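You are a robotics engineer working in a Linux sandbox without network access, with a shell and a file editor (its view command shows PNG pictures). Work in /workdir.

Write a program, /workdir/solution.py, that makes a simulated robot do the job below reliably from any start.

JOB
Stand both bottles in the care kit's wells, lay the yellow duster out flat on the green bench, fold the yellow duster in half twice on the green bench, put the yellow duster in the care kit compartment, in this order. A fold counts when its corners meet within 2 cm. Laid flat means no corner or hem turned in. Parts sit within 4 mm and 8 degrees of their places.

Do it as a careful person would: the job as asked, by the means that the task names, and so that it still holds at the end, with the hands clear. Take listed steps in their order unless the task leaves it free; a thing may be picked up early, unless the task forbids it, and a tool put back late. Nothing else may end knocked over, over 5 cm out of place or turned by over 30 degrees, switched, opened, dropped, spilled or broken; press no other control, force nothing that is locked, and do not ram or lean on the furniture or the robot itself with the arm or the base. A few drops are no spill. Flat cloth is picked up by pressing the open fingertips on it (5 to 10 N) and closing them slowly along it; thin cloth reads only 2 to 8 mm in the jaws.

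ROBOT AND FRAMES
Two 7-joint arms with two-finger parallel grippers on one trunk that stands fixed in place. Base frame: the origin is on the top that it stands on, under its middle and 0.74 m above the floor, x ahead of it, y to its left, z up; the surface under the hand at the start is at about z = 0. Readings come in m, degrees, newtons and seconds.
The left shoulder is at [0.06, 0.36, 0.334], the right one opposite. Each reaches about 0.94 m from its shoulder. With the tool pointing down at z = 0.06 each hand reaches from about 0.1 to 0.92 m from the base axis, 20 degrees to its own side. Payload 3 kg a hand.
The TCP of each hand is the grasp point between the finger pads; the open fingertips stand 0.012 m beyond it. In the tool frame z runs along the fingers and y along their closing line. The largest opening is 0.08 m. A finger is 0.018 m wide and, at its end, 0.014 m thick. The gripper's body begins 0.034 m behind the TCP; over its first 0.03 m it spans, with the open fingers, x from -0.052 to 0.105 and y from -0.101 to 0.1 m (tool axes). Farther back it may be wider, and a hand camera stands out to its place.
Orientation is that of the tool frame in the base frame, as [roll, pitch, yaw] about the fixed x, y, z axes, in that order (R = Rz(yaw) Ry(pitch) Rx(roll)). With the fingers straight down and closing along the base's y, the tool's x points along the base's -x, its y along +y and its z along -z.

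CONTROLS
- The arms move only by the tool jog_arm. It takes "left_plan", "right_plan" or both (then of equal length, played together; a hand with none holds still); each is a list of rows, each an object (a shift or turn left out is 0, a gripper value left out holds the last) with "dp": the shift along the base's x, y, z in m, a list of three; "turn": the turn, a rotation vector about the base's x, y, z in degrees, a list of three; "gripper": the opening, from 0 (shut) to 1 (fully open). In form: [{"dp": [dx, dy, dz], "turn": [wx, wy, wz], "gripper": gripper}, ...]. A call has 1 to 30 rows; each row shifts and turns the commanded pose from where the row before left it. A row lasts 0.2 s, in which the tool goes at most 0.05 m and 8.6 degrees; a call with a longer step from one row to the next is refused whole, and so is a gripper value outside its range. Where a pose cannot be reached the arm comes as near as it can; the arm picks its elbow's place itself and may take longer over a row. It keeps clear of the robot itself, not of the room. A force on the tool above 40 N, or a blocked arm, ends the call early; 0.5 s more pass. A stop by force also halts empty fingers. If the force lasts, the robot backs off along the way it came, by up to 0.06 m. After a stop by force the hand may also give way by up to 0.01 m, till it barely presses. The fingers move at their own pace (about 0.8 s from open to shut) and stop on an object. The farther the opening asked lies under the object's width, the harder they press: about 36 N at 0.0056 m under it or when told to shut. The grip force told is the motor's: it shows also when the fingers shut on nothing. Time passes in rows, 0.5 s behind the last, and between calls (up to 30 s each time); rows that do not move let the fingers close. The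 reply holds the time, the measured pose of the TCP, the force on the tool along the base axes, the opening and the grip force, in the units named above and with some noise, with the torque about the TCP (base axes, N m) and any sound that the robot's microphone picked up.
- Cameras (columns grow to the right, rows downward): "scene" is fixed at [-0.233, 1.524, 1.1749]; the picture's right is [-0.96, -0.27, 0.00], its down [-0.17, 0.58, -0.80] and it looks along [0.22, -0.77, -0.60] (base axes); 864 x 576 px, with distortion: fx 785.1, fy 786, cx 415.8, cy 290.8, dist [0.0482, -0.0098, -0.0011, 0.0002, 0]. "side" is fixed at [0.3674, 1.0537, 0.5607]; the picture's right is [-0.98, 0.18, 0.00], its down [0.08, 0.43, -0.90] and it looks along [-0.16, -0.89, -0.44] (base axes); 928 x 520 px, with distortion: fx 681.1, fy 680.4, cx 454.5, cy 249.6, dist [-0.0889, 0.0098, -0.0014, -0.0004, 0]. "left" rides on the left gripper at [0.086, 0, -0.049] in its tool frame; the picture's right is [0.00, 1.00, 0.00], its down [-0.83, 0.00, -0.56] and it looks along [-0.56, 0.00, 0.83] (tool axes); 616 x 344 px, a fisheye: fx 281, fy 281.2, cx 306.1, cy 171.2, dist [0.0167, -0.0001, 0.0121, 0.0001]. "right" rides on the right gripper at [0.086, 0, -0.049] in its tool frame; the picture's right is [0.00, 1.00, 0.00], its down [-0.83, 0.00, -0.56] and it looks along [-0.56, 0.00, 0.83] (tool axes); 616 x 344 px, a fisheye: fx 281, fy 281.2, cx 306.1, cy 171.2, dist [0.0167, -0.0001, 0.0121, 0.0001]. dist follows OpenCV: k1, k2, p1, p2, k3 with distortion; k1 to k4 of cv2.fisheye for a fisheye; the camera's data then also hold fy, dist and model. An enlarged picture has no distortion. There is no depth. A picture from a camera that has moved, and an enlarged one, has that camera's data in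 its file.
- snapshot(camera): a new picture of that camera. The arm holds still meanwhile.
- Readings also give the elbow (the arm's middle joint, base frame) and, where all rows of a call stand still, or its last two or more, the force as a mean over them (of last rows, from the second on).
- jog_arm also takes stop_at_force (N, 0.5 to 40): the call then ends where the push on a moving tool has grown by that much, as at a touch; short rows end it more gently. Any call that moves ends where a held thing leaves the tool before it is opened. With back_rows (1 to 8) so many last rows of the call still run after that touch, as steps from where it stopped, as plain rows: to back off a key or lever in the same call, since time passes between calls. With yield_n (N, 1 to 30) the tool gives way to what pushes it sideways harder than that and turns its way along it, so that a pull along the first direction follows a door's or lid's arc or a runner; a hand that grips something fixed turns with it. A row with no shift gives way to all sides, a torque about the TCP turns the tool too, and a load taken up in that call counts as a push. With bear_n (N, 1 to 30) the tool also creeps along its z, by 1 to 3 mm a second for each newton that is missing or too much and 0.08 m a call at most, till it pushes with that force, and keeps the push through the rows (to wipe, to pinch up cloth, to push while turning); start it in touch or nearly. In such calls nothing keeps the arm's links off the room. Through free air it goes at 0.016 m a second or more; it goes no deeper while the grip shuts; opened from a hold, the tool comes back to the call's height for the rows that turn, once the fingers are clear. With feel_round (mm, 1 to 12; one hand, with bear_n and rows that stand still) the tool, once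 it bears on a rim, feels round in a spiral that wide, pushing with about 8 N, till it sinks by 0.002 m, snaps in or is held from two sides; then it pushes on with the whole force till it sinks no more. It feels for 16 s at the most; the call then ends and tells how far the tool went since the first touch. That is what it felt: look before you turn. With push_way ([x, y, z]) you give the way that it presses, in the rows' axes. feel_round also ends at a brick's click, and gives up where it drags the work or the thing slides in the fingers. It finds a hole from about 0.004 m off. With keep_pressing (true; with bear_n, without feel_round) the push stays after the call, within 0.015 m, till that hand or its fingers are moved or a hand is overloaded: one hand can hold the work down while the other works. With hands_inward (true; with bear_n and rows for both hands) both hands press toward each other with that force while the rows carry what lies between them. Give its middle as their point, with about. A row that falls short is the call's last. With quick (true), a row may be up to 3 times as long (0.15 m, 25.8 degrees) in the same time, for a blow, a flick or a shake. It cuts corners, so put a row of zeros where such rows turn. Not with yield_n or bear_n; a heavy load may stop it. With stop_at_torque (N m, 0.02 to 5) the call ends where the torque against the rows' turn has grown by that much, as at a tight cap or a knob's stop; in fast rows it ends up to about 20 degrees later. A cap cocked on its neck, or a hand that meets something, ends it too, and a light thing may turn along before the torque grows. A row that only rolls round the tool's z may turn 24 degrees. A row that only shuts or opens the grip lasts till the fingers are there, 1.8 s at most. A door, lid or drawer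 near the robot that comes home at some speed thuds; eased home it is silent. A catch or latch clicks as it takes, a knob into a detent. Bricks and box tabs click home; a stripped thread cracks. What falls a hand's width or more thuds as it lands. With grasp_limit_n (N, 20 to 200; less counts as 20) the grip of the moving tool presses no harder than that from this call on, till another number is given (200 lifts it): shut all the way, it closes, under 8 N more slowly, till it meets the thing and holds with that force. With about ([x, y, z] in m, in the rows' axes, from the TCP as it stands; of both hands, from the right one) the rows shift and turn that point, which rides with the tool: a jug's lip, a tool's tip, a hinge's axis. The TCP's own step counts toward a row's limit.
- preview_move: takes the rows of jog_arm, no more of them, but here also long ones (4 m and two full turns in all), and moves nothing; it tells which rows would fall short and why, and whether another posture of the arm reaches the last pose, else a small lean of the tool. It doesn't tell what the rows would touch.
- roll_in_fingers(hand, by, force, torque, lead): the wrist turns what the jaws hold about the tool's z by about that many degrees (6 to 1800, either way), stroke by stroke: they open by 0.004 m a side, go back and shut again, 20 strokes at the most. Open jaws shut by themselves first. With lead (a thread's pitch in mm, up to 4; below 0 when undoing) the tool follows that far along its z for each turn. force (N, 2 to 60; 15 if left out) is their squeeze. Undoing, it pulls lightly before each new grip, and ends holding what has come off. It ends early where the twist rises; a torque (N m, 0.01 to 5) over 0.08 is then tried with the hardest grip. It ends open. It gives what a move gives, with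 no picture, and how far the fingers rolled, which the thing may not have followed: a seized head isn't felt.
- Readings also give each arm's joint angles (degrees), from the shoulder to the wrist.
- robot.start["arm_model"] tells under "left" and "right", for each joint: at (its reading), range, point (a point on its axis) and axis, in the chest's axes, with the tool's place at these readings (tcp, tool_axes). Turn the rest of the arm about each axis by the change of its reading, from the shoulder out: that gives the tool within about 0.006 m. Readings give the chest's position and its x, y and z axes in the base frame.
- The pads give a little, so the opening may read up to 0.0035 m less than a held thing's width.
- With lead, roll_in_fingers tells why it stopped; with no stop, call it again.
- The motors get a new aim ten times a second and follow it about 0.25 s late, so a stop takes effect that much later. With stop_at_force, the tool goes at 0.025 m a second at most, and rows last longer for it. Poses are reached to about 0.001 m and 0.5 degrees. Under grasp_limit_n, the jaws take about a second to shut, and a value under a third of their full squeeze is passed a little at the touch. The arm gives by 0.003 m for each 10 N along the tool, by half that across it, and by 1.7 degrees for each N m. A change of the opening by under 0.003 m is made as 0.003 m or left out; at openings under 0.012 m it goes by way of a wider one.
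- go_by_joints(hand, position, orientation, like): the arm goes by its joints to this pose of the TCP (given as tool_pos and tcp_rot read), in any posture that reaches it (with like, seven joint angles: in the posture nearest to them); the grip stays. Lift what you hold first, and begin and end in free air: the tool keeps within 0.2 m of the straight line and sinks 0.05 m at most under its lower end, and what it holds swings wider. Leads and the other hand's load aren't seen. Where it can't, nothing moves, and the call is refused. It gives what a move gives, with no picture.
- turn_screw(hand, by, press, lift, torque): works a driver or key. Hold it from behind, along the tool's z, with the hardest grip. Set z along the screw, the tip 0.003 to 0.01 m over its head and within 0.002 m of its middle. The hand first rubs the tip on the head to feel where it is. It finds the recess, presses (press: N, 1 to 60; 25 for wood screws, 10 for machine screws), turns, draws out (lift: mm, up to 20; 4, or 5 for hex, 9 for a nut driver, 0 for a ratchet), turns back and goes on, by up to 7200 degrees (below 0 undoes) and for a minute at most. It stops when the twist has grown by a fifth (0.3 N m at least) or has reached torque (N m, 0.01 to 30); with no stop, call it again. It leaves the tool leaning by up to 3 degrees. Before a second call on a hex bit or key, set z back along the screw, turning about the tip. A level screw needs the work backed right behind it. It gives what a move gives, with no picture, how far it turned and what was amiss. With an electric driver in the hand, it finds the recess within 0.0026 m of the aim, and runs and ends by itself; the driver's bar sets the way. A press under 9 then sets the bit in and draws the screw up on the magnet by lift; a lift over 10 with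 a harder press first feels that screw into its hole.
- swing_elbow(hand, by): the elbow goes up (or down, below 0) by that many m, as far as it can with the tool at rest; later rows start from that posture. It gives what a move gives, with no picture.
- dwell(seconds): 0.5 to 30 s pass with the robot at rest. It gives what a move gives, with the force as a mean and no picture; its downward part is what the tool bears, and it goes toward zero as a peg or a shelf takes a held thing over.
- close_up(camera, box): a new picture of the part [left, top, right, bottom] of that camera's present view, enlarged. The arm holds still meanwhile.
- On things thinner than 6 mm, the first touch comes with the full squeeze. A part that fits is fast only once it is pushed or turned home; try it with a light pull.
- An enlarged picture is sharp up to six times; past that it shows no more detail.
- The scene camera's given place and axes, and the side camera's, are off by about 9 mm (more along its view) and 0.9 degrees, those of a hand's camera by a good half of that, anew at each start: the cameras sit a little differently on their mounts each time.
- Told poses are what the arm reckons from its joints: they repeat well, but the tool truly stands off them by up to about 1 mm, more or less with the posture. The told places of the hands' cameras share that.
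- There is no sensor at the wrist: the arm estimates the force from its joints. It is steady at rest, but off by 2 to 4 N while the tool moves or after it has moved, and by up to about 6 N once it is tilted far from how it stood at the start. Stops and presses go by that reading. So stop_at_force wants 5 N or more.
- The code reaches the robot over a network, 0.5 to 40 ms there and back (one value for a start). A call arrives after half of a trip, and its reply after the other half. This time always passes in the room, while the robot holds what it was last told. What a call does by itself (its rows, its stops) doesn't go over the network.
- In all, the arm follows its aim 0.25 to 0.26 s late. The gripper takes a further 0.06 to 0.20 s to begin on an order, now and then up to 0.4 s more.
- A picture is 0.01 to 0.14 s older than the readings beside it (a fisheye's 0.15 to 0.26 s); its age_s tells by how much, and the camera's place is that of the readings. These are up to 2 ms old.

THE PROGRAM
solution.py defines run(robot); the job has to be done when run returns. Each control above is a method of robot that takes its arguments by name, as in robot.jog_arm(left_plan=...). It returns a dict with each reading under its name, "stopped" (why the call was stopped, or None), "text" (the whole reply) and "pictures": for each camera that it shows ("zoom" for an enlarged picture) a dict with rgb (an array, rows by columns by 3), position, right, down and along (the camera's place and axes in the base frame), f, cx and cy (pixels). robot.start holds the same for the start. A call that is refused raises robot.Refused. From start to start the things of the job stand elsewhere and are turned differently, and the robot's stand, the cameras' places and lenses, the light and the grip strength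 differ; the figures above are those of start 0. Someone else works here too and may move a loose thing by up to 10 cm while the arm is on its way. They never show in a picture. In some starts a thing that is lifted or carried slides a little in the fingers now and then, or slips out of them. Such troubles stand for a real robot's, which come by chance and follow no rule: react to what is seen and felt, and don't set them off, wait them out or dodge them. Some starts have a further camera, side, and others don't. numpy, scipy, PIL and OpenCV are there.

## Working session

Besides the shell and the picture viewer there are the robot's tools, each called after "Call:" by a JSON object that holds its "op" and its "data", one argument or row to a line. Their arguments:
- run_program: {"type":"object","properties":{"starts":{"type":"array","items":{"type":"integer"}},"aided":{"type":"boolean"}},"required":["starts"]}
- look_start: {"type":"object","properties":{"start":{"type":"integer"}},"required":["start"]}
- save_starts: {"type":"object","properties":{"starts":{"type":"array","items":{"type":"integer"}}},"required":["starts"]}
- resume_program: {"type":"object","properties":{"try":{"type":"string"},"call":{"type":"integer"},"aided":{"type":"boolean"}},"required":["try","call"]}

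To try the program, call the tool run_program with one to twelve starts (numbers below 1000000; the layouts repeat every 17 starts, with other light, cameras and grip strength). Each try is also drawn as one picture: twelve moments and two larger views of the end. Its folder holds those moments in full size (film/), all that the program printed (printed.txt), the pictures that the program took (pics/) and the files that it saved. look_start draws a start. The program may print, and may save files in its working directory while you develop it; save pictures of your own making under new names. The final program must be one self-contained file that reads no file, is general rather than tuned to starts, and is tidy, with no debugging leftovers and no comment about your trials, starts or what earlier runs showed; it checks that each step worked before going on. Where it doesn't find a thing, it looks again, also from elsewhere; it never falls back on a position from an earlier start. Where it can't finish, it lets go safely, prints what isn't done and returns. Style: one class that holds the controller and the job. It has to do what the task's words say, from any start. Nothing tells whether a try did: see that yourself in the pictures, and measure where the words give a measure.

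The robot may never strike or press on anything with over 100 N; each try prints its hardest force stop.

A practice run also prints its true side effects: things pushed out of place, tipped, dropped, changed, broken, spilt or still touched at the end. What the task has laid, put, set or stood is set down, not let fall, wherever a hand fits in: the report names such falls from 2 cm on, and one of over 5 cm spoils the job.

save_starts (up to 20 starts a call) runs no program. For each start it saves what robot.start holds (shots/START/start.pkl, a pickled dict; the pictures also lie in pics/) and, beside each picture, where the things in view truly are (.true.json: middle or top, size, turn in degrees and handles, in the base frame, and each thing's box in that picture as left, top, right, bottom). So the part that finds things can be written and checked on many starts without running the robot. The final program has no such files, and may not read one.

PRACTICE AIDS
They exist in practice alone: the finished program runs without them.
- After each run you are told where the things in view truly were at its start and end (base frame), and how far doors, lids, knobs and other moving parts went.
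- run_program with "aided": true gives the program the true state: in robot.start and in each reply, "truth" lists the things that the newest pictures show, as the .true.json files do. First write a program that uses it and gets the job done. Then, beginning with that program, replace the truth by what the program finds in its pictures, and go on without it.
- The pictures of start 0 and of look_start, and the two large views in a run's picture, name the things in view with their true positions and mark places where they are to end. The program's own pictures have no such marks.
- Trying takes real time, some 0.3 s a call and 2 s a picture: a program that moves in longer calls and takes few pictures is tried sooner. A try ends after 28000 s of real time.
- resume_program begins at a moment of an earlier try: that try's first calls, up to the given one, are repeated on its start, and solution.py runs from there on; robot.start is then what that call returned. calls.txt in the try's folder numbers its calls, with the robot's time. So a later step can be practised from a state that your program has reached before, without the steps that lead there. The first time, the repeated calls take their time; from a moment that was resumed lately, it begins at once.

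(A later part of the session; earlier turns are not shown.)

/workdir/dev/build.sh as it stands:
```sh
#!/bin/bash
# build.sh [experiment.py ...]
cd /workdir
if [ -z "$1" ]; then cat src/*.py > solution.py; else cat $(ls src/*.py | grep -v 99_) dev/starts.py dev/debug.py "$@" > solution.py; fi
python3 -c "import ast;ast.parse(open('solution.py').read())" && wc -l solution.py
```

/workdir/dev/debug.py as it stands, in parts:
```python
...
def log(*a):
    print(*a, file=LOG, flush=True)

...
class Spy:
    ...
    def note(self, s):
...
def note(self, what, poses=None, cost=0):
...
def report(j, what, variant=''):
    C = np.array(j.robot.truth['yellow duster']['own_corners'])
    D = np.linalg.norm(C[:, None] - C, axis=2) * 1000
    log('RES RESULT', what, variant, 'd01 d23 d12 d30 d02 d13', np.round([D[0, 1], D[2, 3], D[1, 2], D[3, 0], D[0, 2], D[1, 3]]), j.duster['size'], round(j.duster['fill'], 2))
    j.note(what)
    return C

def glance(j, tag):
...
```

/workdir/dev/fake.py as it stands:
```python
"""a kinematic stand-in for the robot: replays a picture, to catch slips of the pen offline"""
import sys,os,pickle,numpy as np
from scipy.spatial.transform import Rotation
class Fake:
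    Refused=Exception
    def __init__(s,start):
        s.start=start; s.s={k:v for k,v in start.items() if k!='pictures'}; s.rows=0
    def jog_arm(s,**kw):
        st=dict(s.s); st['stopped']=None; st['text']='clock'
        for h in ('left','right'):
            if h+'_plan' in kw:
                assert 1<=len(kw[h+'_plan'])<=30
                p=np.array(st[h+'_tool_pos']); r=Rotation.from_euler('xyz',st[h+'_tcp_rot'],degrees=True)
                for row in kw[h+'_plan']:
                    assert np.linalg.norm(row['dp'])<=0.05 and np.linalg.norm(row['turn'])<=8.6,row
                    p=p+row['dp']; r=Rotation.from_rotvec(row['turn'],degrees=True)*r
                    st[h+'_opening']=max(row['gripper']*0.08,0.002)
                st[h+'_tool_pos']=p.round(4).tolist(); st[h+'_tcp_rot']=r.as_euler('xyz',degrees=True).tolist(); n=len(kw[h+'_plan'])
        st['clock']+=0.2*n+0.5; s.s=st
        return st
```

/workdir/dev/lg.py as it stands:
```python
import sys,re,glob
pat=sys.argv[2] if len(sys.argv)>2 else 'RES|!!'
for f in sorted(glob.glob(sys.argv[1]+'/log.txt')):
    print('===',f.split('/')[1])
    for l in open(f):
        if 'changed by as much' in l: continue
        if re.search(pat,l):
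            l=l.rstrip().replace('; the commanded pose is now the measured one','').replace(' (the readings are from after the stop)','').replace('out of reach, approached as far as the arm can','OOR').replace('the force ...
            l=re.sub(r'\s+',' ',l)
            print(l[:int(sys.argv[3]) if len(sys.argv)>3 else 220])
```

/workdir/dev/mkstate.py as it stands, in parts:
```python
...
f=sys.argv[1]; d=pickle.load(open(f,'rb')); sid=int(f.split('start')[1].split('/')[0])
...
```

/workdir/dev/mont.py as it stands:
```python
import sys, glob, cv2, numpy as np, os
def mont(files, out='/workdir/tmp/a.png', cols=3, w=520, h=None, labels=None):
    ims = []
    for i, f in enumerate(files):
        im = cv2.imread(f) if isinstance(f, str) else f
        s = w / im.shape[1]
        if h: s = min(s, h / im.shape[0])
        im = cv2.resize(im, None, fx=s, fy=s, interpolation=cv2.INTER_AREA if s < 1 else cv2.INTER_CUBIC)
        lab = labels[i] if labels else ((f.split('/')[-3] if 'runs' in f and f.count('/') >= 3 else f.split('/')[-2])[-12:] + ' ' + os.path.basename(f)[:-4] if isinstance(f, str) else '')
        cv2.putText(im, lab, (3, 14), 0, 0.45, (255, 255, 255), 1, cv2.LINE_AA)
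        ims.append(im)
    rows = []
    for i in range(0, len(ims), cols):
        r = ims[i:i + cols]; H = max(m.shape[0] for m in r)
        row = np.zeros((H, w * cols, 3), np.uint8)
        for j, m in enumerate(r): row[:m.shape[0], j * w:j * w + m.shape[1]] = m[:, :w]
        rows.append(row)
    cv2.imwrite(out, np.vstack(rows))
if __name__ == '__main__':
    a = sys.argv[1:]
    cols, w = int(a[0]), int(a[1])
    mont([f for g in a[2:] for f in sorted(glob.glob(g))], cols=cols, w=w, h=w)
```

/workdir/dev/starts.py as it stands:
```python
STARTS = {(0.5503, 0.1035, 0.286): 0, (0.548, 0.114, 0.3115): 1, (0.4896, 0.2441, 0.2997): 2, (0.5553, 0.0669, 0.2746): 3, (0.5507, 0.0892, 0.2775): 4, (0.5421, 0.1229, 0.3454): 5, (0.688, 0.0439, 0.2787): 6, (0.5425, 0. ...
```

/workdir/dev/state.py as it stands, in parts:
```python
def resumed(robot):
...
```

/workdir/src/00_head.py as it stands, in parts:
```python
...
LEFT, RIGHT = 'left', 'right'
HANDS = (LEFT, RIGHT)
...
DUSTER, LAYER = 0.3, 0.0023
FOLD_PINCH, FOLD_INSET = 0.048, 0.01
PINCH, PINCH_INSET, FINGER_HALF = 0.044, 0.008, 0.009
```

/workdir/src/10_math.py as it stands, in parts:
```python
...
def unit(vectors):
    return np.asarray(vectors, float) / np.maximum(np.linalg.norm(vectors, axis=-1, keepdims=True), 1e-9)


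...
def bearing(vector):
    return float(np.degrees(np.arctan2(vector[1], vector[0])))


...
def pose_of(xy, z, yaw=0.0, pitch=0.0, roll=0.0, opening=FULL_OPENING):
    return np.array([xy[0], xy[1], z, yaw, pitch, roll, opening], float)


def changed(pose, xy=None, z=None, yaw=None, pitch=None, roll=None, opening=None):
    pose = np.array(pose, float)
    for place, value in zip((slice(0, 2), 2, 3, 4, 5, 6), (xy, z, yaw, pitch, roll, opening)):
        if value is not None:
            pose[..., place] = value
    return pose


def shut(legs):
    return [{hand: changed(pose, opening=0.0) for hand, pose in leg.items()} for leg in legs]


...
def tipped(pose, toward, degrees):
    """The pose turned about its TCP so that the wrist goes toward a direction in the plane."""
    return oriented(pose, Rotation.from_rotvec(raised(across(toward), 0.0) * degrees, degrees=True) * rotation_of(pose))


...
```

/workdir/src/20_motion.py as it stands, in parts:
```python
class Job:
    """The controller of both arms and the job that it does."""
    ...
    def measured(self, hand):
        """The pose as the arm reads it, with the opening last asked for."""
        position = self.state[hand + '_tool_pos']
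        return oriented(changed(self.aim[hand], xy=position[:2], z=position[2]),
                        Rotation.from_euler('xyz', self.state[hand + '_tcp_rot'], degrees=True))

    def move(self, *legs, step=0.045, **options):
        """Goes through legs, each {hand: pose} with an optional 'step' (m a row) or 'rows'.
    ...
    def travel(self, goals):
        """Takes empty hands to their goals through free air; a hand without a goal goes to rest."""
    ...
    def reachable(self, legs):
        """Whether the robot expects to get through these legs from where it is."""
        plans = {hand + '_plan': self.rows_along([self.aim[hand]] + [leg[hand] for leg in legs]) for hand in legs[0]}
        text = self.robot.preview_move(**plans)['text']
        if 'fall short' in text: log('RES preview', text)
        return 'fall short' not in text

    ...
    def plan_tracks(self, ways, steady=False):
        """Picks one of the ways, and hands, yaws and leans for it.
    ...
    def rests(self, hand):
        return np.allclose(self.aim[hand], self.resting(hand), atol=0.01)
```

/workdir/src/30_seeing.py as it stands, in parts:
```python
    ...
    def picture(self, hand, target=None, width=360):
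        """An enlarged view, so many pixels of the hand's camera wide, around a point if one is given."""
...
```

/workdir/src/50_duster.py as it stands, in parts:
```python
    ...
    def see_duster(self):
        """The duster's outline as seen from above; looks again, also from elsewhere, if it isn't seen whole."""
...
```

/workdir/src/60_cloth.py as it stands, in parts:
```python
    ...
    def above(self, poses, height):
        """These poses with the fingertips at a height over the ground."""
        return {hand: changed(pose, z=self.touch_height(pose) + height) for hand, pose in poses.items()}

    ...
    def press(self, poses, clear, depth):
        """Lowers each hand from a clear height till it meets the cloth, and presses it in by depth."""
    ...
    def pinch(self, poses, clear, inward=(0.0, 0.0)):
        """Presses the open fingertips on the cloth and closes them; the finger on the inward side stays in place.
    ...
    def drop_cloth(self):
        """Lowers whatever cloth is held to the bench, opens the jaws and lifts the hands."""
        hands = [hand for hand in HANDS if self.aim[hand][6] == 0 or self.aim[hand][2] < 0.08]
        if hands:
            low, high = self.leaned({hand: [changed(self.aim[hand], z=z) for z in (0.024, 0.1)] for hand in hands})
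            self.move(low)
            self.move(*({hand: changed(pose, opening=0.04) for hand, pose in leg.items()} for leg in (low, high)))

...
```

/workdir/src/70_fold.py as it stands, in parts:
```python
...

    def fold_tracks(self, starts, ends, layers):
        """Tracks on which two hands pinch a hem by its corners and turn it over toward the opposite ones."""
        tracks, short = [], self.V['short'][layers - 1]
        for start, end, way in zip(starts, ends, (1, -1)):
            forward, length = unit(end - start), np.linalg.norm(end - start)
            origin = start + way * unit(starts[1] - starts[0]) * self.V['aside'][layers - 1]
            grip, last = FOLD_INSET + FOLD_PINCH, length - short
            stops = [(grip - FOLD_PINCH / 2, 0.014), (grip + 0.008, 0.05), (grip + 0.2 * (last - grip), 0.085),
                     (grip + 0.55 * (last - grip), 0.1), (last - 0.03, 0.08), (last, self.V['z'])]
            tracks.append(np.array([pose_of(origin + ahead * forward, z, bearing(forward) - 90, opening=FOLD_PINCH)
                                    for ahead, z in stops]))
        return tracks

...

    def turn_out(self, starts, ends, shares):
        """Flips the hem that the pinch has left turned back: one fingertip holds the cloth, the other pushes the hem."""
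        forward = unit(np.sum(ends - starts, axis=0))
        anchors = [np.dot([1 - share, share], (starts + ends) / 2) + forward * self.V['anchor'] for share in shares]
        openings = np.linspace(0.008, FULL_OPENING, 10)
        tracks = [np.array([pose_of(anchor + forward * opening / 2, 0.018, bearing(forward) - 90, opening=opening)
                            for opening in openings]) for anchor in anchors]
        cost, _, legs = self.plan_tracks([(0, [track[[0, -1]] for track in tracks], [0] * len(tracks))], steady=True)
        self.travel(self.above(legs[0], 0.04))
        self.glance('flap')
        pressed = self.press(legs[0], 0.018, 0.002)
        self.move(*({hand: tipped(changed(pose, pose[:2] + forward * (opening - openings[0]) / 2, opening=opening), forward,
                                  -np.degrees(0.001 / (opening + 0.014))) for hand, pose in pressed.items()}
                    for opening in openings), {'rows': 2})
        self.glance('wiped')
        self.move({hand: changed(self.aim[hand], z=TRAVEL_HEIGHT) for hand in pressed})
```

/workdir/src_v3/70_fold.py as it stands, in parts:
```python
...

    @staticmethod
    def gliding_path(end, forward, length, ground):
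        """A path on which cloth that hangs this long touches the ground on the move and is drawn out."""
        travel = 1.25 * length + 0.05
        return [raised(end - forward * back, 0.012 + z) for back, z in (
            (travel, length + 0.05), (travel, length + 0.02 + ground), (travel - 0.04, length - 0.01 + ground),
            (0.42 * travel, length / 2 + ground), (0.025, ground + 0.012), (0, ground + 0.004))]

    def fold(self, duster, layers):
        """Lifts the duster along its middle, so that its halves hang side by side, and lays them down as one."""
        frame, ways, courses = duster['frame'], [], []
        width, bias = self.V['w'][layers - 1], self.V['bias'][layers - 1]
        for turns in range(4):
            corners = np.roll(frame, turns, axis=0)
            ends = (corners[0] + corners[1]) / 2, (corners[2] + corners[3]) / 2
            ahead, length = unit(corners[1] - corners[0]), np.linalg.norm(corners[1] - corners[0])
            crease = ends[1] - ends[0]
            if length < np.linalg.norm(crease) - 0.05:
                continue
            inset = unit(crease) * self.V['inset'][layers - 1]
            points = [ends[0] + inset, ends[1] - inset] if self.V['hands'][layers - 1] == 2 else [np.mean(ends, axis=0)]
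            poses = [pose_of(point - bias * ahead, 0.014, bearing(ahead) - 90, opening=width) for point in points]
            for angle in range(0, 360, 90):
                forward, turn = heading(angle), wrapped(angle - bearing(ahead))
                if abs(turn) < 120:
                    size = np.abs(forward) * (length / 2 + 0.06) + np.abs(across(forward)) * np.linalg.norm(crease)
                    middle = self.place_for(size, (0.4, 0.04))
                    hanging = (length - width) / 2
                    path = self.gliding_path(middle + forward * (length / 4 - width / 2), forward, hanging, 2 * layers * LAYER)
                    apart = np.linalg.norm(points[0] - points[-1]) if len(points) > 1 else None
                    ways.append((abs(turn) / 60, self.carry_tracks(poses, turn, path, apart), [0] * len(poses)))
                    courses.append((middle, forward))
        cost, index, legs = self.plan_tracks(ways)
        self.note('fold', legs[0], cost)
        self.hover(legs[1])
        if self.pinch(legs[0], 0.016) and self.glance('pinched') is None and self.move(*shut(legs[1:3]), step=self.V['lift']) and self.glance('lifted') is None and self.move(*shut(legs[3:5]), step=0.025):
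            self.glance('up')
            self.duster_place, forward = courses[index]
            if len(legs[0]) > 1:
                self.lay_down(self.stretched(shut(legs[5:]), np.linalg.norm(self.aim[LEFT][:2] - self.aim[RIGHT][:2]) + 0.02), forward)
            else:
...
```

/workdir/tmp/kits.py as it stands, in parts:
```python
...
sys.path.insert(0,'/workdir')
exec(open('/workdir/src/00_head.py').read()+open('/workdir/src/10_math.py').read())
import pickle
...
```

```bash
cd /workdir; python3 dev/mkstate.py runs/054_start13/n01.pkl; cp dev/state.py dev/state_packet.py
cat > dev/e_study.py <<'E'

def side(j, tag, save=True, hands=(RIGHT,), width=200, z=0.01):
    j.peeks = getattr(j, 'peeks', 0) + 1
    j.move({h: j.aim[h] for h in hands}, {'rows': 1})
    for hand in hands:
        p = j.measured(hand); q = p[:3].copy(); q[2] = max(q[2] - 0.04, z)
        v = j.picture(hand, q, width)
        if save: cv2.imwrite(f'g{j.peeks:03d}{hand[0]}_{tag}.jpg', v['rgb'][..., ::-1])
    C = np.array(j.robot.truth['yellow duster']['own_corners'])
    D = np.linalg.norm(C[:, None] - C, axis=2).max()
    log('RES side', tag, np.round((C - [p[0], p[1], 0]) * 1000).astype(int).tolist(), round(D * 1000), p[:3], [j.state[h + '_opening'] for h in HANDS], round(time.time() - j.robot.t0))
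    return C
Job.glance = lambda j, tag: side(j, tag, hands=[h for h in HANDS if not j.rests(h)][-1:], save=tag in ('lifted', 'laid', 'opened', 'flap', 'wiped'))

def run(robot):
    j = resumed(robot)
    j.V = dict(wipes=(0.5,), anchor=0.024, prefer=lambda f: -3 * f[1])
    d = j.see_duster()
    f1 = j.fold(d, 1); d = j.see_duster(); C = report(j, 'F1', f1); log('RES C', C.tolist(), d['quad'].round(3).tolist())
    if np.sort(np.linalg.norm(C[:, None] - C, axis=2), axis=1)[:, 1].max() > 0.025: return
    j.V['prefer'] = lambda f: 0
    f2 = j.fold(d, 2); d = j.see_duster(); C = report(j, 'F2', f2); log('RES C', C.tolist(), d['quad'].round(3).tolist())
E
python3 - <<'E'
import re
s=open('/workdir/src/70_fold.py').read()
a=s.index('    def fold_tracks'); b=s.index('    def turn_out')
s=s[:a]+'''    @staticmethod
    def fold_tracks(starts, ends, style):
        """Tracks on which two hands pinch a hem by its corners and turn it over toward the opposite ones."""
        tracks = []
        for start, end, way in zip(starts, ends, (1, -1)):
            forward, length = unit(end - start), np.linalg.norm(end - start)
            origin = start + way * unit(starts[1] - starts[0]) * style['aside']
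            grip, last = style['grip'], length - style['short']
            stops = [(grip - style['width'] / 2, 0.014), (grip + 0.008, 0.05), (grip + 0.2 * (last - grip), 0.085),
                     (grip + 0.55 * (last - grip), 0.1), (last - 0.03, 0.075), (last, style['height'])]
            tracks.append(np.array([pose_of(origin + ahead * forward, z, bearing(forward) - 90, opening=style['width'])
                                    for ahead, z in stops]))
        return tracks

    def fold(self, duster, layers):
        """Turns one half of the duster over onto the other. Returns the direction in which it went."""
        corners, style, ways, courses = duster['quad'], FOLDS[layers], [], []
        for turns in range(4):
            starts, ends = np.roll(corners, turns, axis=0)[[[0, 1], [3, 2]]]
            if np.linalg.norm(ends[0] - starts[0]) > 0.8 * DUSTER:
                ways.append((self.V['prefer'](unit(np.sum(ends - starts, axis=0))), self.fold_tracks(starts, ends, style), [0, 0]))
                courses.append((starts, ends))
        cost, index, legs = self.plan_tracks(ways, steady=True)
        starts, ends = courses[index]
        forward = unit(np.sum(ends - starts, axis=0))
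        self.note('fold', legs[0], cost)
        legs = [{hand: tipped(pose, forward, -tip) for hand, pose in leg.items()} for leg, tip in zip(legs, style['tips'])]
        self.travel(self.above(legs[0], 0.03))
        self.reachable(legs)
        if self.pinch(legs[0], 0.014, forward):
            self.move({**shut(legs)[1], 'step': 0.012})
            self.glance('lifted')
            if self.move(*shut(legs[2:]), step=0.025):
                self.glance('laid')
                self.move(*({hand: changed(pose, pose[:2] + forward * ahead, opening=opening) for hand, pose in legs[-1].items()}
                            for ahead, opening in ((0.006, 0.018), (0.014, 0.03))), {'rows': 1})
                self.glance('opened')
                self.move({hand: changed(self.aim[hand], z=0.09) for hand in HANDS})
                if layers == 2:
                    self.turn_out(starts, ends, self.V['wipes'])
        self.duster_place = 0.25 * starts.mean(axis=0) + 0.75 * ends.mean(axis=0)
        self.drop_cloth()
        return forward

'''+s[b:]
open('/workdir/src/70_fold.py','w').write(s)
s=open('/workdir/src/00_head.py').read()
s=s.replace("FOLD_PINCH, FOLD_INSET = 0.048, 0.01\n","""FOLDS = {1: dict(width=0.038, grip=0.034, aside=0.014, short=0.03, height=0.032, tips=(2, 0, 0, 10, 18, 20)),
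         2: dict(width=0.048, grip=0.058, aside=0.021, short=0.076, height=0.045, tips=(0, 0, 0, 10, 18, 20))}
""")
open('/workdir/src/00_head.py','w').write(s)
E
dev/build.sh dev/state_flat.py dev/e_study.py
```

```text
call 64 3512
1515 solution.py
```

Call:
{"op": "resume_program", "data": {
  "try": "013_start13",
  "call": 176,
  "aided": true
}}

```text
start 13: the program ran to its end; ended at 399 s after 66 calls; force stops 0; side effects: none; picture: runs/056_start13/film.png
truly, at the start (base frame, m): wooden care kit middle [0.302, -0.543, 0.015], turned -167.0 degrees; white polish bottle middle [0.425, -0.246, 0.057], turned 151.0 degrees; yellow oil bottle middle [0.258, -0.317, 0.049], turned -66.0 degrees; yellow duster middle [0.426, 0.201, 0.023], its own corners [[0.376, 0.192, 0.001], [0.466, 0.11, 0.001], [0.397, 0.157, 0.022], [0.382, 0.324, 0.001]], 18% lying open; green bench top [0.338, -0.09, 0.0], turned 90.0 degrees; care kit compartment top [0.333, -0.536, 0.005], turned -167.0 degrees; hand brush middle [0.67, -0.11, 0.039], turned -86.0 degrees; small enamel tin middle [0.675, 0.3, 0.036], turned -120.0 degrees; wood stain tin middle [0.66, 0.41, 0.059], turned -80.0 degrees
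truly, at the end (base frame, m): wooden care kit middle [0.304, -0.544, 0.015], turned -167.0 degrees; white polish bottle middle [0.217, -0.612, 0.062], turned 151.0 degrees; yellow oil bottle middle [0.196, -0.52, 0.054], turned -76.0 degrees; yellow duster middle [0.304, 0.148, 0.007], its own corners [[0.379, 0.158, 0.009], [0.225, 0.224, 0.001], [0.238, 0.227, 0.013], [0.282, 0.185, 0.006]], 25% lying open; green bench top [0.338, -0.09, 0.0], turned 90.0 degrees; care kit compartment top [0.335, -0.537, 0.005], turned -167.0 degrees; hand brush middle [0.67, -0.11, 0.039], turned -86.0 degrees
```

```bash
cd /workdir; python3 dev/lg.py 'runs/056_start*' 'RES|!!|touch' 230 | head -40; rm -f tmp/a.png; python3 dev/mont.py 5 280 'runs/056_start13/[gn]*.jpg'
```

```text
=== 056_start13
RES note 1 fold 1.8 1.103 1.0 call 3 rt 5
touch {'right': np.float64(0.0019), 'left': np.float64(0.0017)}
RES pinch {'right': (0.0028, 6.4, ([ 0.252, -0.083, -0.076, 19.969, 0.038])), 'left': (0.0028, 6.0, ([ 0.535, -0.079, -1.396, 20.015, 0.038]))}
RES side lifted [[308, 262, 1], [-7, 268, 1], [-11, -1, 42], [287, 3, 35]] 415 [ 0.252 -0.056 0.05 ] [0.0028, 0.0028] 52
RES side laid [[306, 17, 1], [-9, 27, 1], [-11, 3, 24], [293, 3, 18]] 318 [0.254 0.189 0.032] [0.0028, 0.0025] 72
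RES side opened [[306, 3, 1], [-9, 13, 1], [-12, 4, 8], [298, -15, 4]] 318 [0.254 0.203 0.032] [0.0299, 0.0297] 81
RES RESULT F1 [0.019 1. ] d01 d23 d12 d30 d02 d13 [315. 311. 12. 20. 318. 308.] [0.144 0.328] 0.96
RES note 2 F1 0 0.502 0.46 call 31 rt 95
RES C [[0.56, 0.206, 0.001], [0.245, 0.216, 0.001], [0.242, 0.207, 0.008], [0.552, 0.188, 0.005]] [[0.237, 0.074], [0.558, 0.064], [0.562, 0.204], [0.244, 0.215]]
RES note 3 fold 20.6 0.502 0.46 call 31 rt 96
touch {'right': np.float64(0.0029), 'left': np.float64(0.0044)}
RES pinch {'right': (0.0023, 45.1, ([ 0.525, 0.086, 88.254, 0. , 0.048])), 'left': (0.0018, 40.9, ([ 0.528, 0.184, -91.941, -30. , 0.048]))}
RES side lifted [[65, 99, 1], [-246, 131, 1], [-232, 136, 13], [12, 105, 35]] 313 [0.493 0.087 0.052] [0.0018, 0.0023] 145
RES side laid [[91, 62, 23], [-66, 130, 1], [-53, 134, 14], [11, 105, 28]] 172 [0.315 0.093 0.048] [0.0018, 0.0021] 165
RES side opened [[102, 64, 23], [-52, 130, 1], [-39, 134, 14], [24, 103, 24]] 169 [0.3 0.093 0.047] [0.0299, 0.0301] 174
RES side flap [[31, 17, 22], [-124, 83, 1], [-111, 87, 14], [-55, 48, 15]] 170 [0.372 0.14 0.052] [0.08, 0.0083] 188
touch {'right': np.float64(0.0048)}
RES side wiped [[43, 19, 7], [-112, 84, 1], [-98, 88, 13], [-52, 42, 10]] 168 [0.337 0.14 0.016] [0.08, 0.0798] 220
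RES RESULT F2 [-0.999 0.032] d01 d23 d12 d30 d02 d13 [168. 61. 18. 101. 157. 69.] [0.157 0.172] 0.9
RES note 4 F2 0 0.269 0.25 call 66 rt 231
RES C [[0.379, 0.158, 0.009], [0.225, 0.224, 0.001], [0.238, 0.227, 0.013], [0.282, 0.185, 0.006]] [[0.2, 0.083], [0.354, 0.058], [0.392, 0.198], [0.226, 0.235]]
```

View /workdir/tmp/a.png

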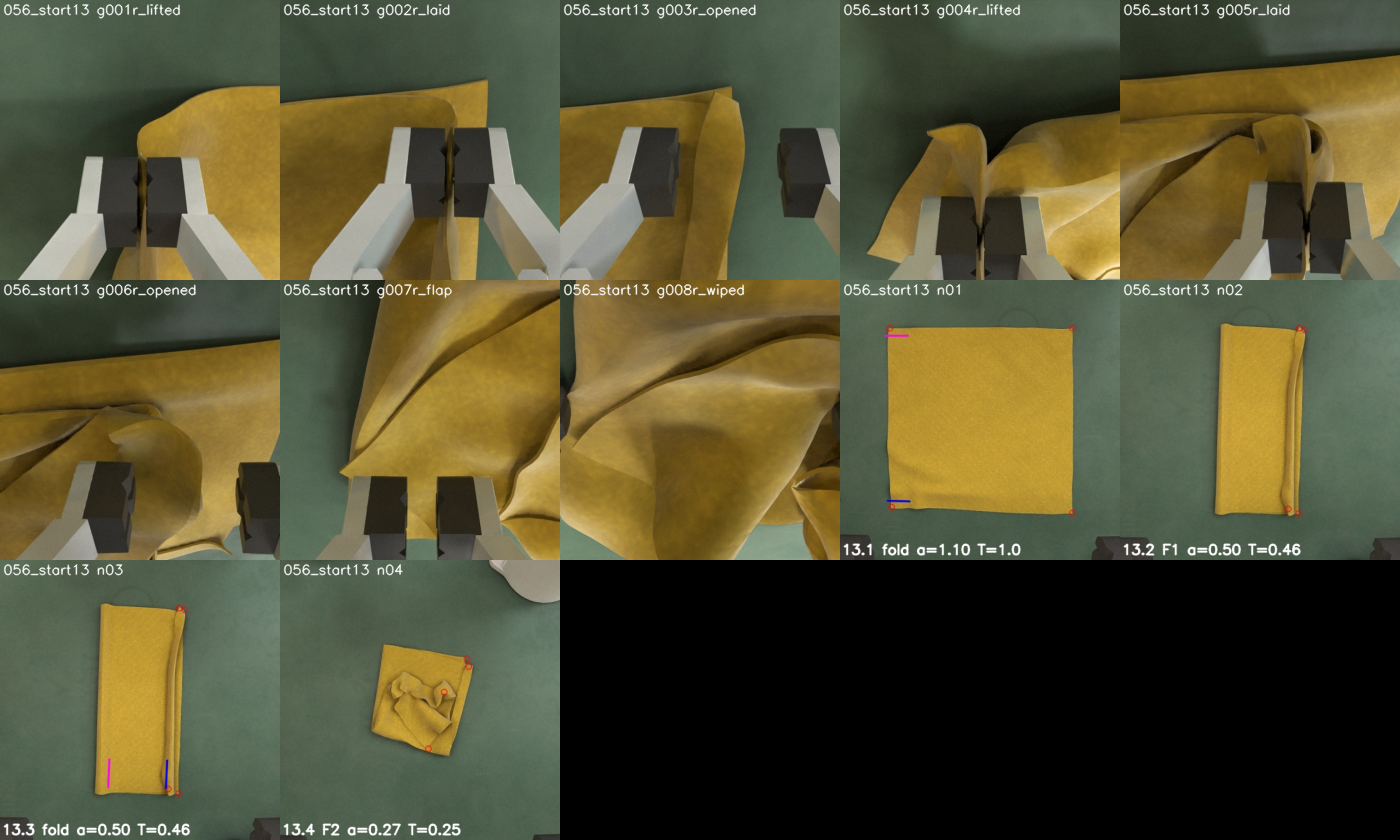

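```bash
cd /workdir; for n in $(seq 18 49); do f=$(ls runs/0${n}_start*/log.txt 2>/dev/null | head -1); [ -n "$f" ] && echo "$n: $(grep -h 'RESULT' $f | sed 's/RES RESULT//; s/d01 d23 d12 d30 d02 d13//' | tr -s ' ' | cut -c1-150 | tr '\n' '|' | cut -c1-420)"; done; cat dev/e_study_f2.py | tail -32
```

```text
18:  F1 [312. 311. 6. 5. 312. 311.] [0.162 0.325] 0.97| F2 [68. 43. 29. 12. 46. 60.] [0.167 0.168] 0.85| hang [13. 73. 51. 30. 45. 25.] [0.17 0.175] 0.69|
19:  F1 [317. 307. 8. 20. 311. 312.] [0.163 0.317] 0.96| F2 [ 3. 29. 23. 50. 24. 50.] [0.16 0.182] 0.89| PUT [17. 41. 46. 38. 39. 27.] [0.16 0.182] 0.88|
20: 
21:  F1 [317. 314. 4. 6. 318. 313.] [0.162 0.324] 0.97|
22:  F1 [318. 315. 5. 6. 319. 314.] [0.161 0.323] 0.97|
23:  F2 [ 51. 7. 80. 133. 129. 83.] [0.189 0.192] 0.79|
24:  F2 [19. 12. 99. 87. 95. 94.] [0.17 0.175] 0.86|
25:  F2 [30. 20. 38. 2. 21. 30.] [0.161 0.167] 0.94|
26: 
27: 
28: 
29:  F2 [20. 17. 10. 8. 14. 20.] [0.161 0.163] 0.95|
30:  F2 [ 9. 22. 8. 19. 6. 27.] [0.164 0.165] 0.94|
31: 
32:  F2 [21. 21. 6. 24. 19. 21.] [0.164 0.171] 0.88|
33:  F2 [128. 72. 60. 6. 76. 126.] [0.161 0.169] 0.93|
34:  F2 [146. 52. 92. 5. 55. 143.] [0.165 0.167] 0.92|
35:  F2 [21. 11. 7. 12. 22. 11.] [0.157 0.168] 0.94|
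36:  F2 [25. 33. 6. 9. 28. 31.] [0.167 0.17 ] 0.9|
37:  F2 [98. 94. 5. 15. 98. 96.] [0.154 0.164] 0.77|
38:  F2 [ 8. 47. 4. 41. 8. 49.] [0.16 0.163] 0.95|
39:  F2 [38. 42. 4. 10. 38. 41.] [0.158 0.165] 0.93|
40:  F2 [ 4. 50. 2. 49. 3. 49.] [0.161 0.163] 0.95|
41:  F2 [ 6. 33. 6. 27. 8. 33.] [0.16 0.165] 0.94|
42:  F2 [ 4. 21. 3. 19. 5. 20.] [0.162 0.165] 0.95|
43:  F2 [ 3. 31. 7. 38. 10. 35.] [0.166 0.17 ] 0.91|
44:  F2 [ 3. 27. 8. 31. 9. 33.] [0.164 0.169] 0.93|
45:  F2 [29. 32. 5. 21. 26. 35.] [0.166 0.178] 0.9|
46: 
47: 
48: 
49: 
    C = np.array(j.robot.truth['yellow duster']['own_corners'])
    D = np.linalg.norm(C[:, None] - C, axis=2).max()
    log('RES side', tag, np.round((C - [p[0], p[1], 0]) * 1000).astype(int).tolist(), round(D * 1000), p[:3], [j.state[h + '_opening'] for h in HANDS], [np.round(j.state[h + '_joint angles'])[[2, 4, 5]] for h in HANDS], round(time.time() - j.robot.t0))

def run(robot):
    j = resumed(robot); j.peeking = False
    V = [dict(w=0.074, o=0.0075, i=0.025, step=0.047, tip=27), dict(w=0.074, o=0.0075, i=0.025, step=0.024, tip=27), dict(w=0.076, o=0.007, i=0.023, step=0.047, tip=12)][(variant() - 41) % 3]
    log('RES variant', V)
    d = j.see_duster()
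    inset, w = V['i'], V['w']
    f = d['frame']; x = f[:, 0].mean(); y0, y1 = np.sort(f[:, 1])[:2].mean(), np.sort(f[:, 1])[2:].mean(); L = d['size'][1]
    poses = {LEFT: pose_of((x, y1 - 0.016), 0.014, -90, -18, 0, w), RIGHT: pose_of((x, y0 + inset), 0.014, 90, -18, 0, w)}
    j.hover(j.above(poses, 0.05))
    pressed = j.press(poses, 0.016, 0.003)
    j.move({h: changed(p, opening=V['o']) for h, p in pressed.items()}, {'rows': 4})
    side(j, 'pinched')
    Lh = (L - w) / 2 + 0.016
    F = np.array([1.0, 0])
    def at(dx, z, tip=V['tip']):
        return {h: tipped(changed(p, xy=p[:2] + [dx, 0], z=z, opening=V['o']), F, tip) for h, p in poses.items()}
    j.move(at(0, 0.04, 5), at(-0.005, 0.09, 15), at(-0.03, Lh + 0.02, 27), {**at(-0.15, Lh + 0.02, 27), 'step': 0.02}, at(-0.15, Lh + 0.012, 27), step=0.012)
    side(j, 'hang')
    j.move(at(-0.015, Lh - 0.018), at(0.02, Lh - 0.045), at(0.065, 0.048, 27), {**at(0.078, 0.038, 27), 'step': 0.01}, step=V['step'])
    side(j, 'laid')
    ends = {h: j.aim[h] for h in HANDS}
    j.move({h: changed(p, opening=0.024) for h, p in ends.items()}, {'rows': 2},
           {**{h: changed(p, xy=p[:2] + F * 0.045, z=p[2], opening=0.024) for h, p in ends.items()}, 'step': 0.01})
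    side(j, 'opened')
    j.move({h: tipped(changed(j.aim[h], z=0.12), F, -10) for h in HANDS})
    j.duster_place = np.array([x + 0.04, (y0 + y1) / 2])
    j.see_duster()
    report(j, 'F2')
```

```bash
cd /workdir; sed -n '/    def lay_down/,/# -----.*putting/p' runs/022_start13/solution.py | diff - <(sed -n '/    def lay_down/,/# -----.*putting/p' src_v3/70_fold.py) | cut -c1-220; sed -n '/^def run(robot)/,$p' runs/022_start13/solution.py | cut -c1-240; grep -h "RES pinch\|RES stretch\|RES glance" runs/022_start13/log.txt | cut -c1-260 | head -12
```

```text
def run(robot):
    import os
    j = resumed(robot); j.peeking = True; j.peek = lambda *a: None
    log('RES cwd', os.getcwd(), time.time(), robot.start['clock'])
    j.V = V = dict(w=(0.044, 0.056, 0.056), bias=(0.002, 0.004), inset=(0.018, 0.024, 0.008), hands=(2, 2), lift=0.012)
    d = j.see_duster()
    j.fold(d, 1); d = j.see_duster(); report(j, 'F1')
    f = j.fold(d, 2); d = j.see_duster(); report(j, 'F2')
    log('RES end', time.time())
RES pinch 0 {'right': (0.0023, 45.1, array([ 0.539,  0.057, -0.454,  0.   ,  0.044])), 'left': (0.0025, 18.6, array([ 0.255,  0.06 , -0.454,  0.   ,  0.044]))}
RES glance 1 pinched [[0.556, 0.199, 0.001], [0.239, 0.202, 0.001], [0.238, -0.078, 0.003], [0.549, -0.078, 0.001]] [0.0025, 0.0023] [array([0.255, 0.06 , 0.012]), array([0.539, 0.057, 0.012])]
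RES glance 2 lifted [[0.554, 0.027, 0.001], [0.237, 0.025, 0.001], [0.235, -0.023, 0.001], [0.55, -0.033, 0.001]] [0.0025, 0.0023] [array([ 0.256, -0.001,  0.14 ]), array([ 0.54 , -0.003,  0.14 ])]
RES glance 3 up [[0.554, -0.125, 0.043], [0.256, -0.127, 0.047], [0.249, -0.141, 0.05], [0.546, -0.128, 0.045]] [0.0025, 0.0023] [array([ 0.258, -0.125,  0.2  ]), array([ 0.542, -0.125,  0.2  ])]
RES stretch 0.284 0.29 [4.4, -1.3, 0.7] [-2.4, -0.5, 0.4]
RES glance 4 hanging [[0.555, -0.121, 0.043], [0.256, -0.119, 0.046], [0.244, -0.13, 0.049], [0.549, -0.125, 0.045]] [0.0025, 0.0023] [array([ 0.253, -0.124,  0.201]), array([ 0.547, -0.125,  0.199])]
RES glance 5 touching [[0.557, -0.098, 0.001], [0.241, -0.094, 0.001], [0.24, -0.102, 0.001], [0.55, -0.101, 0.001]] [0.0025, 0.0023] [array([ 0.255, -0.085,  0.145]), array([ 0.545, -0.085,  0.145])]
RES glance 6 laid [[0.558, -0.039, 0.001], [0.241, -0.041, 0.001], [0.24, -0.044, 0.005], [0.554, -0.044, 0.001]] [0.0025, 0.0023] [array([0.255, 0.098, 0.021]), array([0.545, 0.098, 0.021])]
RES glance 7 opened [[0.56, -0.038, 0.001], [0.242, -0.039, 0.001], [0.241, -0.042, 0.005], [0.556, -0.043, 0.001]] [0.0559, 0.0557] [array([0.255, 0.138, 0.024]), array([0.545, 0.138, 0.024])]
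RES pinch 0 {'left': (0.0074, 8.8, array([  0.404,   0.09 , -90.207, -20.   ,   0.056])), 'right': (0.0108, 40.3, array([  0.403,  -0.024,  89.793, -10.   ,   0.056]))}
RES glance 8 pinched [[0.541, -0.034, 0.001], [0.264, -0.037, 0.001], [0.263, -0.04, 0.005], [0.535, -0.037, 0.003]] [0.0074, 0.0108] [array([0.404, 0.09 , 0.014]), array([ 0.403, -0.024,  0.013])]
RES glance 9 lifted [[0.486, -0.033, 0.001], [0.423, -0.041, 0.001], [0.422, -0.044, 0.003], [0.472, -0.036, 0.001]] [0.0032, 0.0108] [array([0.457, 0.092, 0.137]), array([ 0.456, -0.022,  0.137])]
```

```bash
cd /workdir; cat > dev/side.py <<'E'

def side(j, tag, save=True, hands=(RIGHT,), width=200, z=0.01, at=None):
    j.peeks = getattr(j, 'peeks', 0) + 1
    j.move({h: j.aim[h] for h in hands}, {'rows': 1})
    for hand in hands:
        p = j.measured(hand); q = p[:3].copy(); q[2] = max(q[2] - 0.04, z)
        v = j.picture(hand, q if at is None else at, width)
        if save: cv2.imwrite(f'g{j.peeks:03d}{hand[0]}_{tag}.jpg', v['rgb'][..., ::-1])
    C = np.array(j.robot.truth['yellow duster']['own_corners'])
    D = np.linalg.norm(C[:, None] - C, axis=2).max()
    log('RES side', tag, np.round((C - [p[0], p[1], 0]) * 1000).astype(int).tolist(), round(D * 1000), p[:3], [j.state[h + '_opening'] for h in HANDS], round(time.time() - j.robot.t0))
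    return C

def watch(j, tag, target, yaw=-60):
    """the left hand looks at the right one's work"""
    j.peeks = getattr(j, 'peeks', 0) + 1
    v = j.picture(LEFT, target, 150)
    cv2.imwrite(f'g{j.peeks:03d}w_{tag}.jpg', v['rgb'][..., ::-1])
E
cat > dev/e_put.py <<'E'

def run(robot):
    j = resumed(robot)
    d = j.see_duster(); C = report(j, 'before')
    O = C[:, :2].mean(axis=0); inward = unit(d['middle'] - O); F = -inward
    pose = pose_of(O + 0.04 * inward, 0.014, bearing(inward) + 180, opening=0.05)
    _, _, legs = j.plan_tracks([(0, [np.array([pose, changed(pose, z=0.24), changed(pose, pose[:2] + 0.15 * inward, 0.24)])], [0])], steady=True)
    (h,) = legs[0]; log('RES plan', h, legs[0])
    j.travel(j.above(legs[0], 0.04))
    j.pinch(legs[0], 0.02); side(j, 'pinched', hands=[h])
    j.peeking = True
    p = j.aim[h]; P = p[:2]
    j.move({h: changed(p, P + 0.01 * inward, z=0.06)}, step=0.012); side(j, 'low', hands=[h], width=300); glance(j, 'low')
    j.move({h: changed(p, P + 0.06 * inward, z=0.15)}, {h: changed(p, P + 0.15 * inward, z=0.23)}, step=0.02); glance(j, 'hang')
    j.move({h: changed(p, P + 0.19 * inward, z=0.2)}, {h: changed(p, P + 0.16 * inward, z=0.17)}, {h: changed(p, P + 0.08 * inward, z=0.09)}, {h: changed(p, P + 0.01 * inward, z=0.04)},
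           {h: changed(p, P, z=0.028)}, step=0.02); glance(j, 'laid')
    pressed = j.press({h: j.aim[h]}, 0.014, 0.002)
    j.move(*({h: changed(pressed[h], opening=o)} for o in (0.02, 0.035, 0.05, 0.056)), {'rows': 2}); side(j, 'open', hands=[h], width=300)
    j.move({h: changed(j.aim[h], z=0.1)})
    d = j.see_duster(); report(j, 'PUT')
E
dev/build.sh dev/state_packet.py dev/side.py dev/e_put.py
```

```text
1531 solution.py
```

Call:
{"op": "resume_program", "data": {
  "try": "054_start13",
  "call": 266,
  "aided": true
}}

```text
start 13: the program ran to its end; ended at 470 s after 31 calls; force stops 0; side effects: none; picture: runs/057_start13/film.png
truly, at the start (base frame, m): wooden care kit middle [0.302, -0.543, 0.015], turned -167.0 degrees; white polish bottle middle [0.425, -0.246, 0.057], turned 151.0 degrees; yellow oil bottle middle [0.258, -0.317, 0.049], turned -66.0 degrees; yellow duster middle [0.426, 0.201, 0.023], its own corners [[0.376, 0.192, 0.001], [0.466, 0.11, 0.001], [0.397, 0.157, 0.022], [0.382, 0.324, 0.001]], 18% lying open; green bench top [0.338, -0.09, 0.0], turned 90.0 degrees; care kit compartment top [0.333, -0.536, 0.005], turned -167.0 degrees; hand brush middle [0.67, -0.11, 0.039], turned -86.0 degrees; small enamel tin middle [0.675, 0.3, 0.036], turned -120.0 degrees; wood stain tin middle [0.66, 0.41, 0.059], turned -80.0 degrees
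truly, at the end (base frame, m): wooden care kit middle [0.304, -0.544, 0.015], turned -167.0 degrees; white polish bottle middle [0.217, -0.612, 0.062], turned 151.0 degrees; yellow oil bottle middle [0.196, -0.52, 0.054], turned -76.0 degrees; yellow duster middle [0.329, 0.071, 0.009], its own corners [[0.229, -0.043, 0.002], [0.332, -0.011, 0.001], [0.33, -0.009, 0.012], [0.303, 0.001, 0.001]], 24% lying open; green bench top [0.338, -0.09, 0.0], turned 90.0 degrees; care kit compartment top [0.335, -0.537, 0.005], turned -167.0 degrees; hand brush middle [0.67, -0.11, 0.039], turned -86.0 degrees
```

```bash
cd /workdir; python3 dev/lg.py 'runs/057_start*' 'RES|!!|touch' 200 | head -40; rm -f tmp/a.png; python3 dev/mont.py 4 330 'runs/057_start13/[gn]*.jpg'
```

```text
=== 057_start13
RES RESULT before d01 d23 d12 d30 d02 d13 [ 9. 9. 5. 10. 8. 9.] [0.163 0.165] 0.95
RES note 1 before 0 0.285 0.27 call 2 rt 4
RES plan right {'right': ([ 0.252, -0.022, 0.014, 47.688, 10. , 0. , 0.05 ])}
touch {'right': np.float64(0.0056)}
RES pinch {'right': (0.0025, 45.1, ([ 0.252, -0.022, 47.688, 10. , 0.05 ]))}
RES side pinched [[-25, -19, 31], [-23, -35, 1], [-16, -32, 18], [-27, -27, 20]] 34 [ 0.253 -0.021 0.018] [0.08, 0.0025] 43
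RES side low [[-24, -19, 73], [-30, -43, 1], [-30, -42, 13], [-38, -38, 10]] 76 [ 0.258 -0.015 0.06 ] [0.08, 0.0025] 55
RES glance 3 low [[0.234, -0.034, 0.073], [0.228, -0.058, 0.001], [0.228, -0.057, 0.013], [0.22, -0.053, 0.01]] [0.0025] [([ 0.259, -0.014, 0.06 ])]
RES glance 4 hang [[0.328, 0.069, 0.242], [0.351, 0.014, 0.001], [0.35, 0.015, 0.012], [0.328, 0.021, 0.001]] [0.0025] [([0.353, 0.089, 0.23 ])]
RES glance 5 laid [[0.228, -0.041, 0.04], [0.331, -0.01, 0.001], [0.33, -0.009, 0.012], [0.303, 0.001, 0.005]] [0.0025] [([ 0.252, -0.022, 0.028])]
touch {'right': np.float64(0.0022)}
RES side open [[-24, -22, 1], [80, 11, 1], [78, 13, 12], [51, 23, 1]] 109 [ 0.252 -0.022 0.016] [0.08, 0.0564] 145
RES RESULT PUT d01 d23 d12 d30 d02 d13 [108. 31. 11. 86. 107. 31.] [0.166 0.203] 0.68
RES note 2 PUT 0 0.256 0.24 call 31 rt 158
```

View /workdir/tmp/a.png

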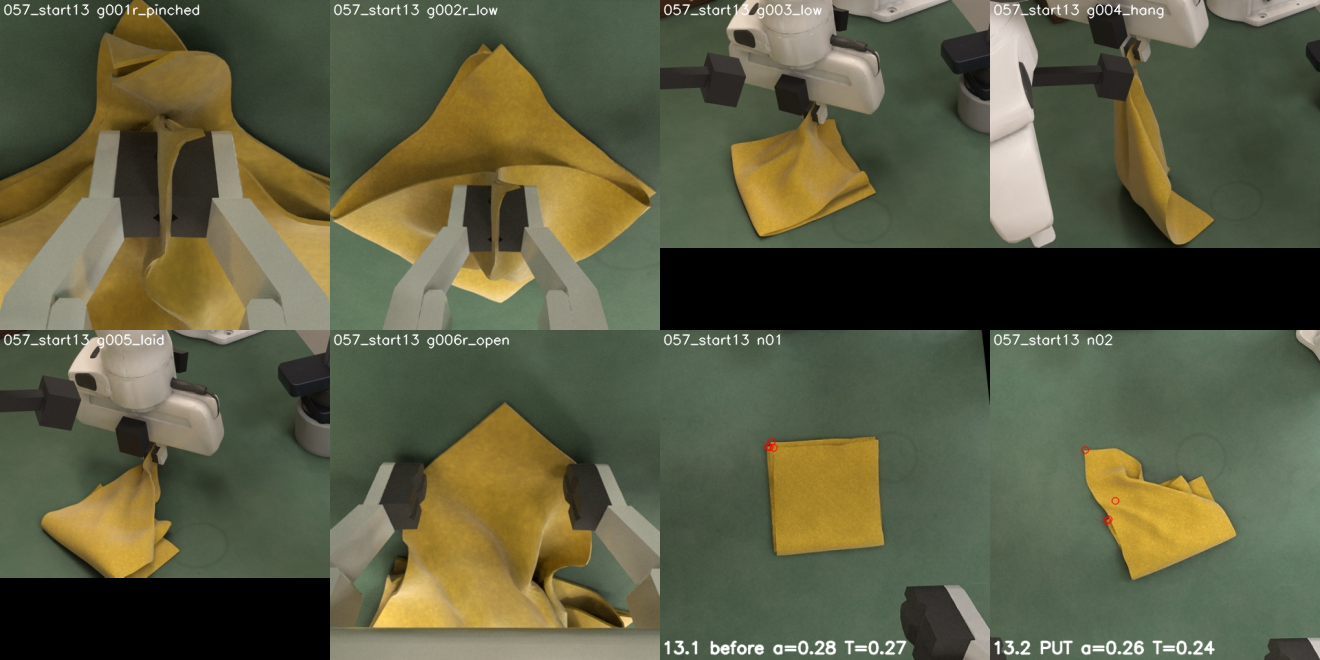

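```bash
cd /workdir; grep -n "slide" -A12 dev/e_study_put.py | cut -c1-200 | head -50; cat tmp/off.py | head -30 | cut -c1-200; ls runs/017_start*/n01.pkl | wc -l; ls -d runs/01[0-7]* | tr '\n' ' '
```

```text
24:    V = [dict(slide=False, w=0.05, o=0.008, up=0.052), dict(slide=True, w=0.05, o=0.008, up=0.066)][(variant() - 44) % 2]
25-    log('RES variant', V)
26-    d = j.see_duster()
27:    if not V['slide']:
28-        for rows in ([dict(dp=[0, 0, -0.1]), dict(dp=[0.0, 0.9, 0]), dict(dp=[0, -0.9, 0.1])], [dict(dp=[0, 0, -0.01])]):
29-            t = time.time(); r = robot.preview_move(right_plan=rows, left_plan=[{}] * len(rows))
30-            log('RES preview', round(time.time() - t, 1), {k: v for k, v in r.items() if k != 'pictures'})
31-    inset, w, o = 0.025, 0.074, 0.0075
32-    f = d['frame']; x = f[:, 0].mean(); y0, y1 = np.sort(f[:, 1])[:2].mean(), np.sort(f[:, 1])[2:].mean(); L = d['size'][1]
33-    poses = {LEFT: pose_of((x, y1 - 0.016), 0.014, -90, -18, 0, w), RIGHT: pose_of((x, y0 + inset), 0.014, 90, -18, 0, w)}
34-    j.hover(j.above(poses, 0.05))
35-    pressed = j.press(poses, 0.016, 0.003)
36-    j.move({h: changed(p, opening=o) for h, p in pressed.items()}, {'rows': 4})
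37-    Lh = (L - w) / 2 + 0.016
38-    F = np.array([1.0, 0])
39-    def at(dx, z, tip=27):
--
56:    if V['slide']:
57-        p = pose_of(d['middle'], 0.014, bearing(ahead), opening=0.06); turn = wrapped(angle - bearing(ahead))
58-        j.hover(j.above({RIGHT: p}, 0.05))
59-        p = j.press({RIGHT: p}, 0.025, 0.001)[RIGHT]
60-        q = changed(p, xy=C - f * (0.105 + 0.025 + length / 2), yaw=p[3] + turn)
61-        j.move({RIGHT: q}, step=0.02)
62-        log('RES slid', j.state['right_wrist_force'], j.state['stopped'])
63-        j.move({RIGHT: changed(q, z=0.1)})
64-        j.duster_place = q[:2]; d = j.see_duster(); report(j, 'slid'); log('RES off', d['middle'] - q[:2])
65-        edge, ahead, length = front(d, f)
66-    w, o = V['w'], V['o']
67-    p = pose_of(edge - ahead * (0.008 + w / 2), 0.014, bearing(ahead) + 90, opening=w); turn = wrapped(angle - bearing(ahead))
68-    j.hover(j.above({RIGHT: p}, 0.05))
--
72:    if not V['slide']:
73-        c = p[:2] - 0.04 * ahead
74-        j.move(*({RIGHT: changed(p, xy=c + turned(p[:2] - c, turn * s) + [0, -0.08 * s], yaw=p[3] + turn * s)} for s in (0.25, 0.5, 0.75, 1)), step=0.015)
75-    q = changed(p, yaw=p[3] + turn)
76-    at = lambda s, z: {RIGHT: changed(q, xy=C + f * s, z=z)}
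77-    j.move(at(-0.15, 0.028), at(-0.13, V['up']), step=0.02)
78-    watch(j, 'entry', C - f * 0.15, -80)
79-    j.move(at(-0.06, V['up']), step=0.012)
80-    watch(j, 'rim', C - f * 0.12, -80)
81-    j.move(at(0.0, 0.045), at(0.03, 0.034), step=0.012)
82-    side(j, 'in')
83-    pressed = j.press({RIGHT: j.aim[RIGHT]}, 0.015, 0.002)[RIGHT]
84-    j.move(*({RIGHT: changed(pressed, xy=pressed[:2] + f * 0.044 * s / 2, opening=o + 0.038 * s)} for s in (1 / 3, 2 / 3, 1)), {'rows': 2})
import sys,os,pickle,glob,time,numpy as np,cv2
os.chdir('/workdir/tmp'); sys.path[:0]=['/workdir','/workdir/dev']
import solution; from solution import *
from fake import Fake
from mont import mont
def loadn(f):
    d=pickle.load(open(f,'rb')); sid=int(f.split('start')[1].split('/')[0])
    st=pickle.load(open(f'/workdir/shots/{sid if sid<20 else 0}/start.pkl','rb'))
    j=Job(Spy(Fake(st))); j.trailing=None
    j.kit,j.bottles,j.walls,j.room,j.camera_error,j.bench_colour=d['kit'],d['bottles'],d['walls'],d['room'].astype(np.float32),d['err'],d['bench']
    j.robot.truth['yellow duster']=d['truth']
    v=d['view']; j.add_colours(v); v['smooth'][v['hidden'],3]=0
    m=j.cloth_mask(v,0.001); o=max(cv2.findContours(m,cv2.RETR_EXTERNAL,cv2.CHAIN_APPROX_NONE)[0],key=len); o=MAP_ORIGIN+0.001*o[:,0,::-1]
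    j.duster=j.described(v,o)
    j.aim={h:j.resting(h) for h in HANDS}
    for h in HANDS:
        j.robot.r.s[h+'_tool_pos']=j.aim[h][:3].tolist(); j.robot.r.s[h+'_tcp_rot']=rotation_of(j.aim[h]).as_euler('xyz',degrees=True).tolist()
    j.raise_elbows=lambda:None; j.duster_place=j.duster['middle']
    return j,j.duster,d
12
runs/010_start0 runs/010_start11 runs/010_start13 runs/010_start14 runs/010_start15 runs/010_start16 runs/010_start3 runs/010_start4 runs/010_start5 runs/010_start6 runs/010_start8 runs/010_start9 runs/011_start0 runs/011_start1 runs/011_start11 runs/011_start14 runs/011_start15 runs/011_start2 runs/011_start3 runs/011_start4 runs/011_start5 runs/011_start6 runs/011_start7 runs/011_start9 runs/012_start0 runs/012_start1 runs/012_start11 runs/012_start12 runs/012_start14 runs/012_start2 runs/012_start3 runs/012_start4 runs/012_start5 runs/012_start6 runs/012_start7 runs/012_start9 runs/013_start0 runs/013_start1 runs/013_start11 runs/013_start13 runs/013_start14 runs/013_start2 runs/013_start3 runs/013_start4 runs/013_start5 runs/013_start6 runs/013_start7 runs/013_start9 runs/014_start13 runs/015_start13 runs/016_start13 runs/017_start0 runs/017_start1 runs/017_start10 runs/017_start11 runs/017_start12 runs/017_start15 runs/017_start16 runs/017_start3 runs/017_start4 runs/017_start5 runs/017_start6 runs/017_start8 
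```

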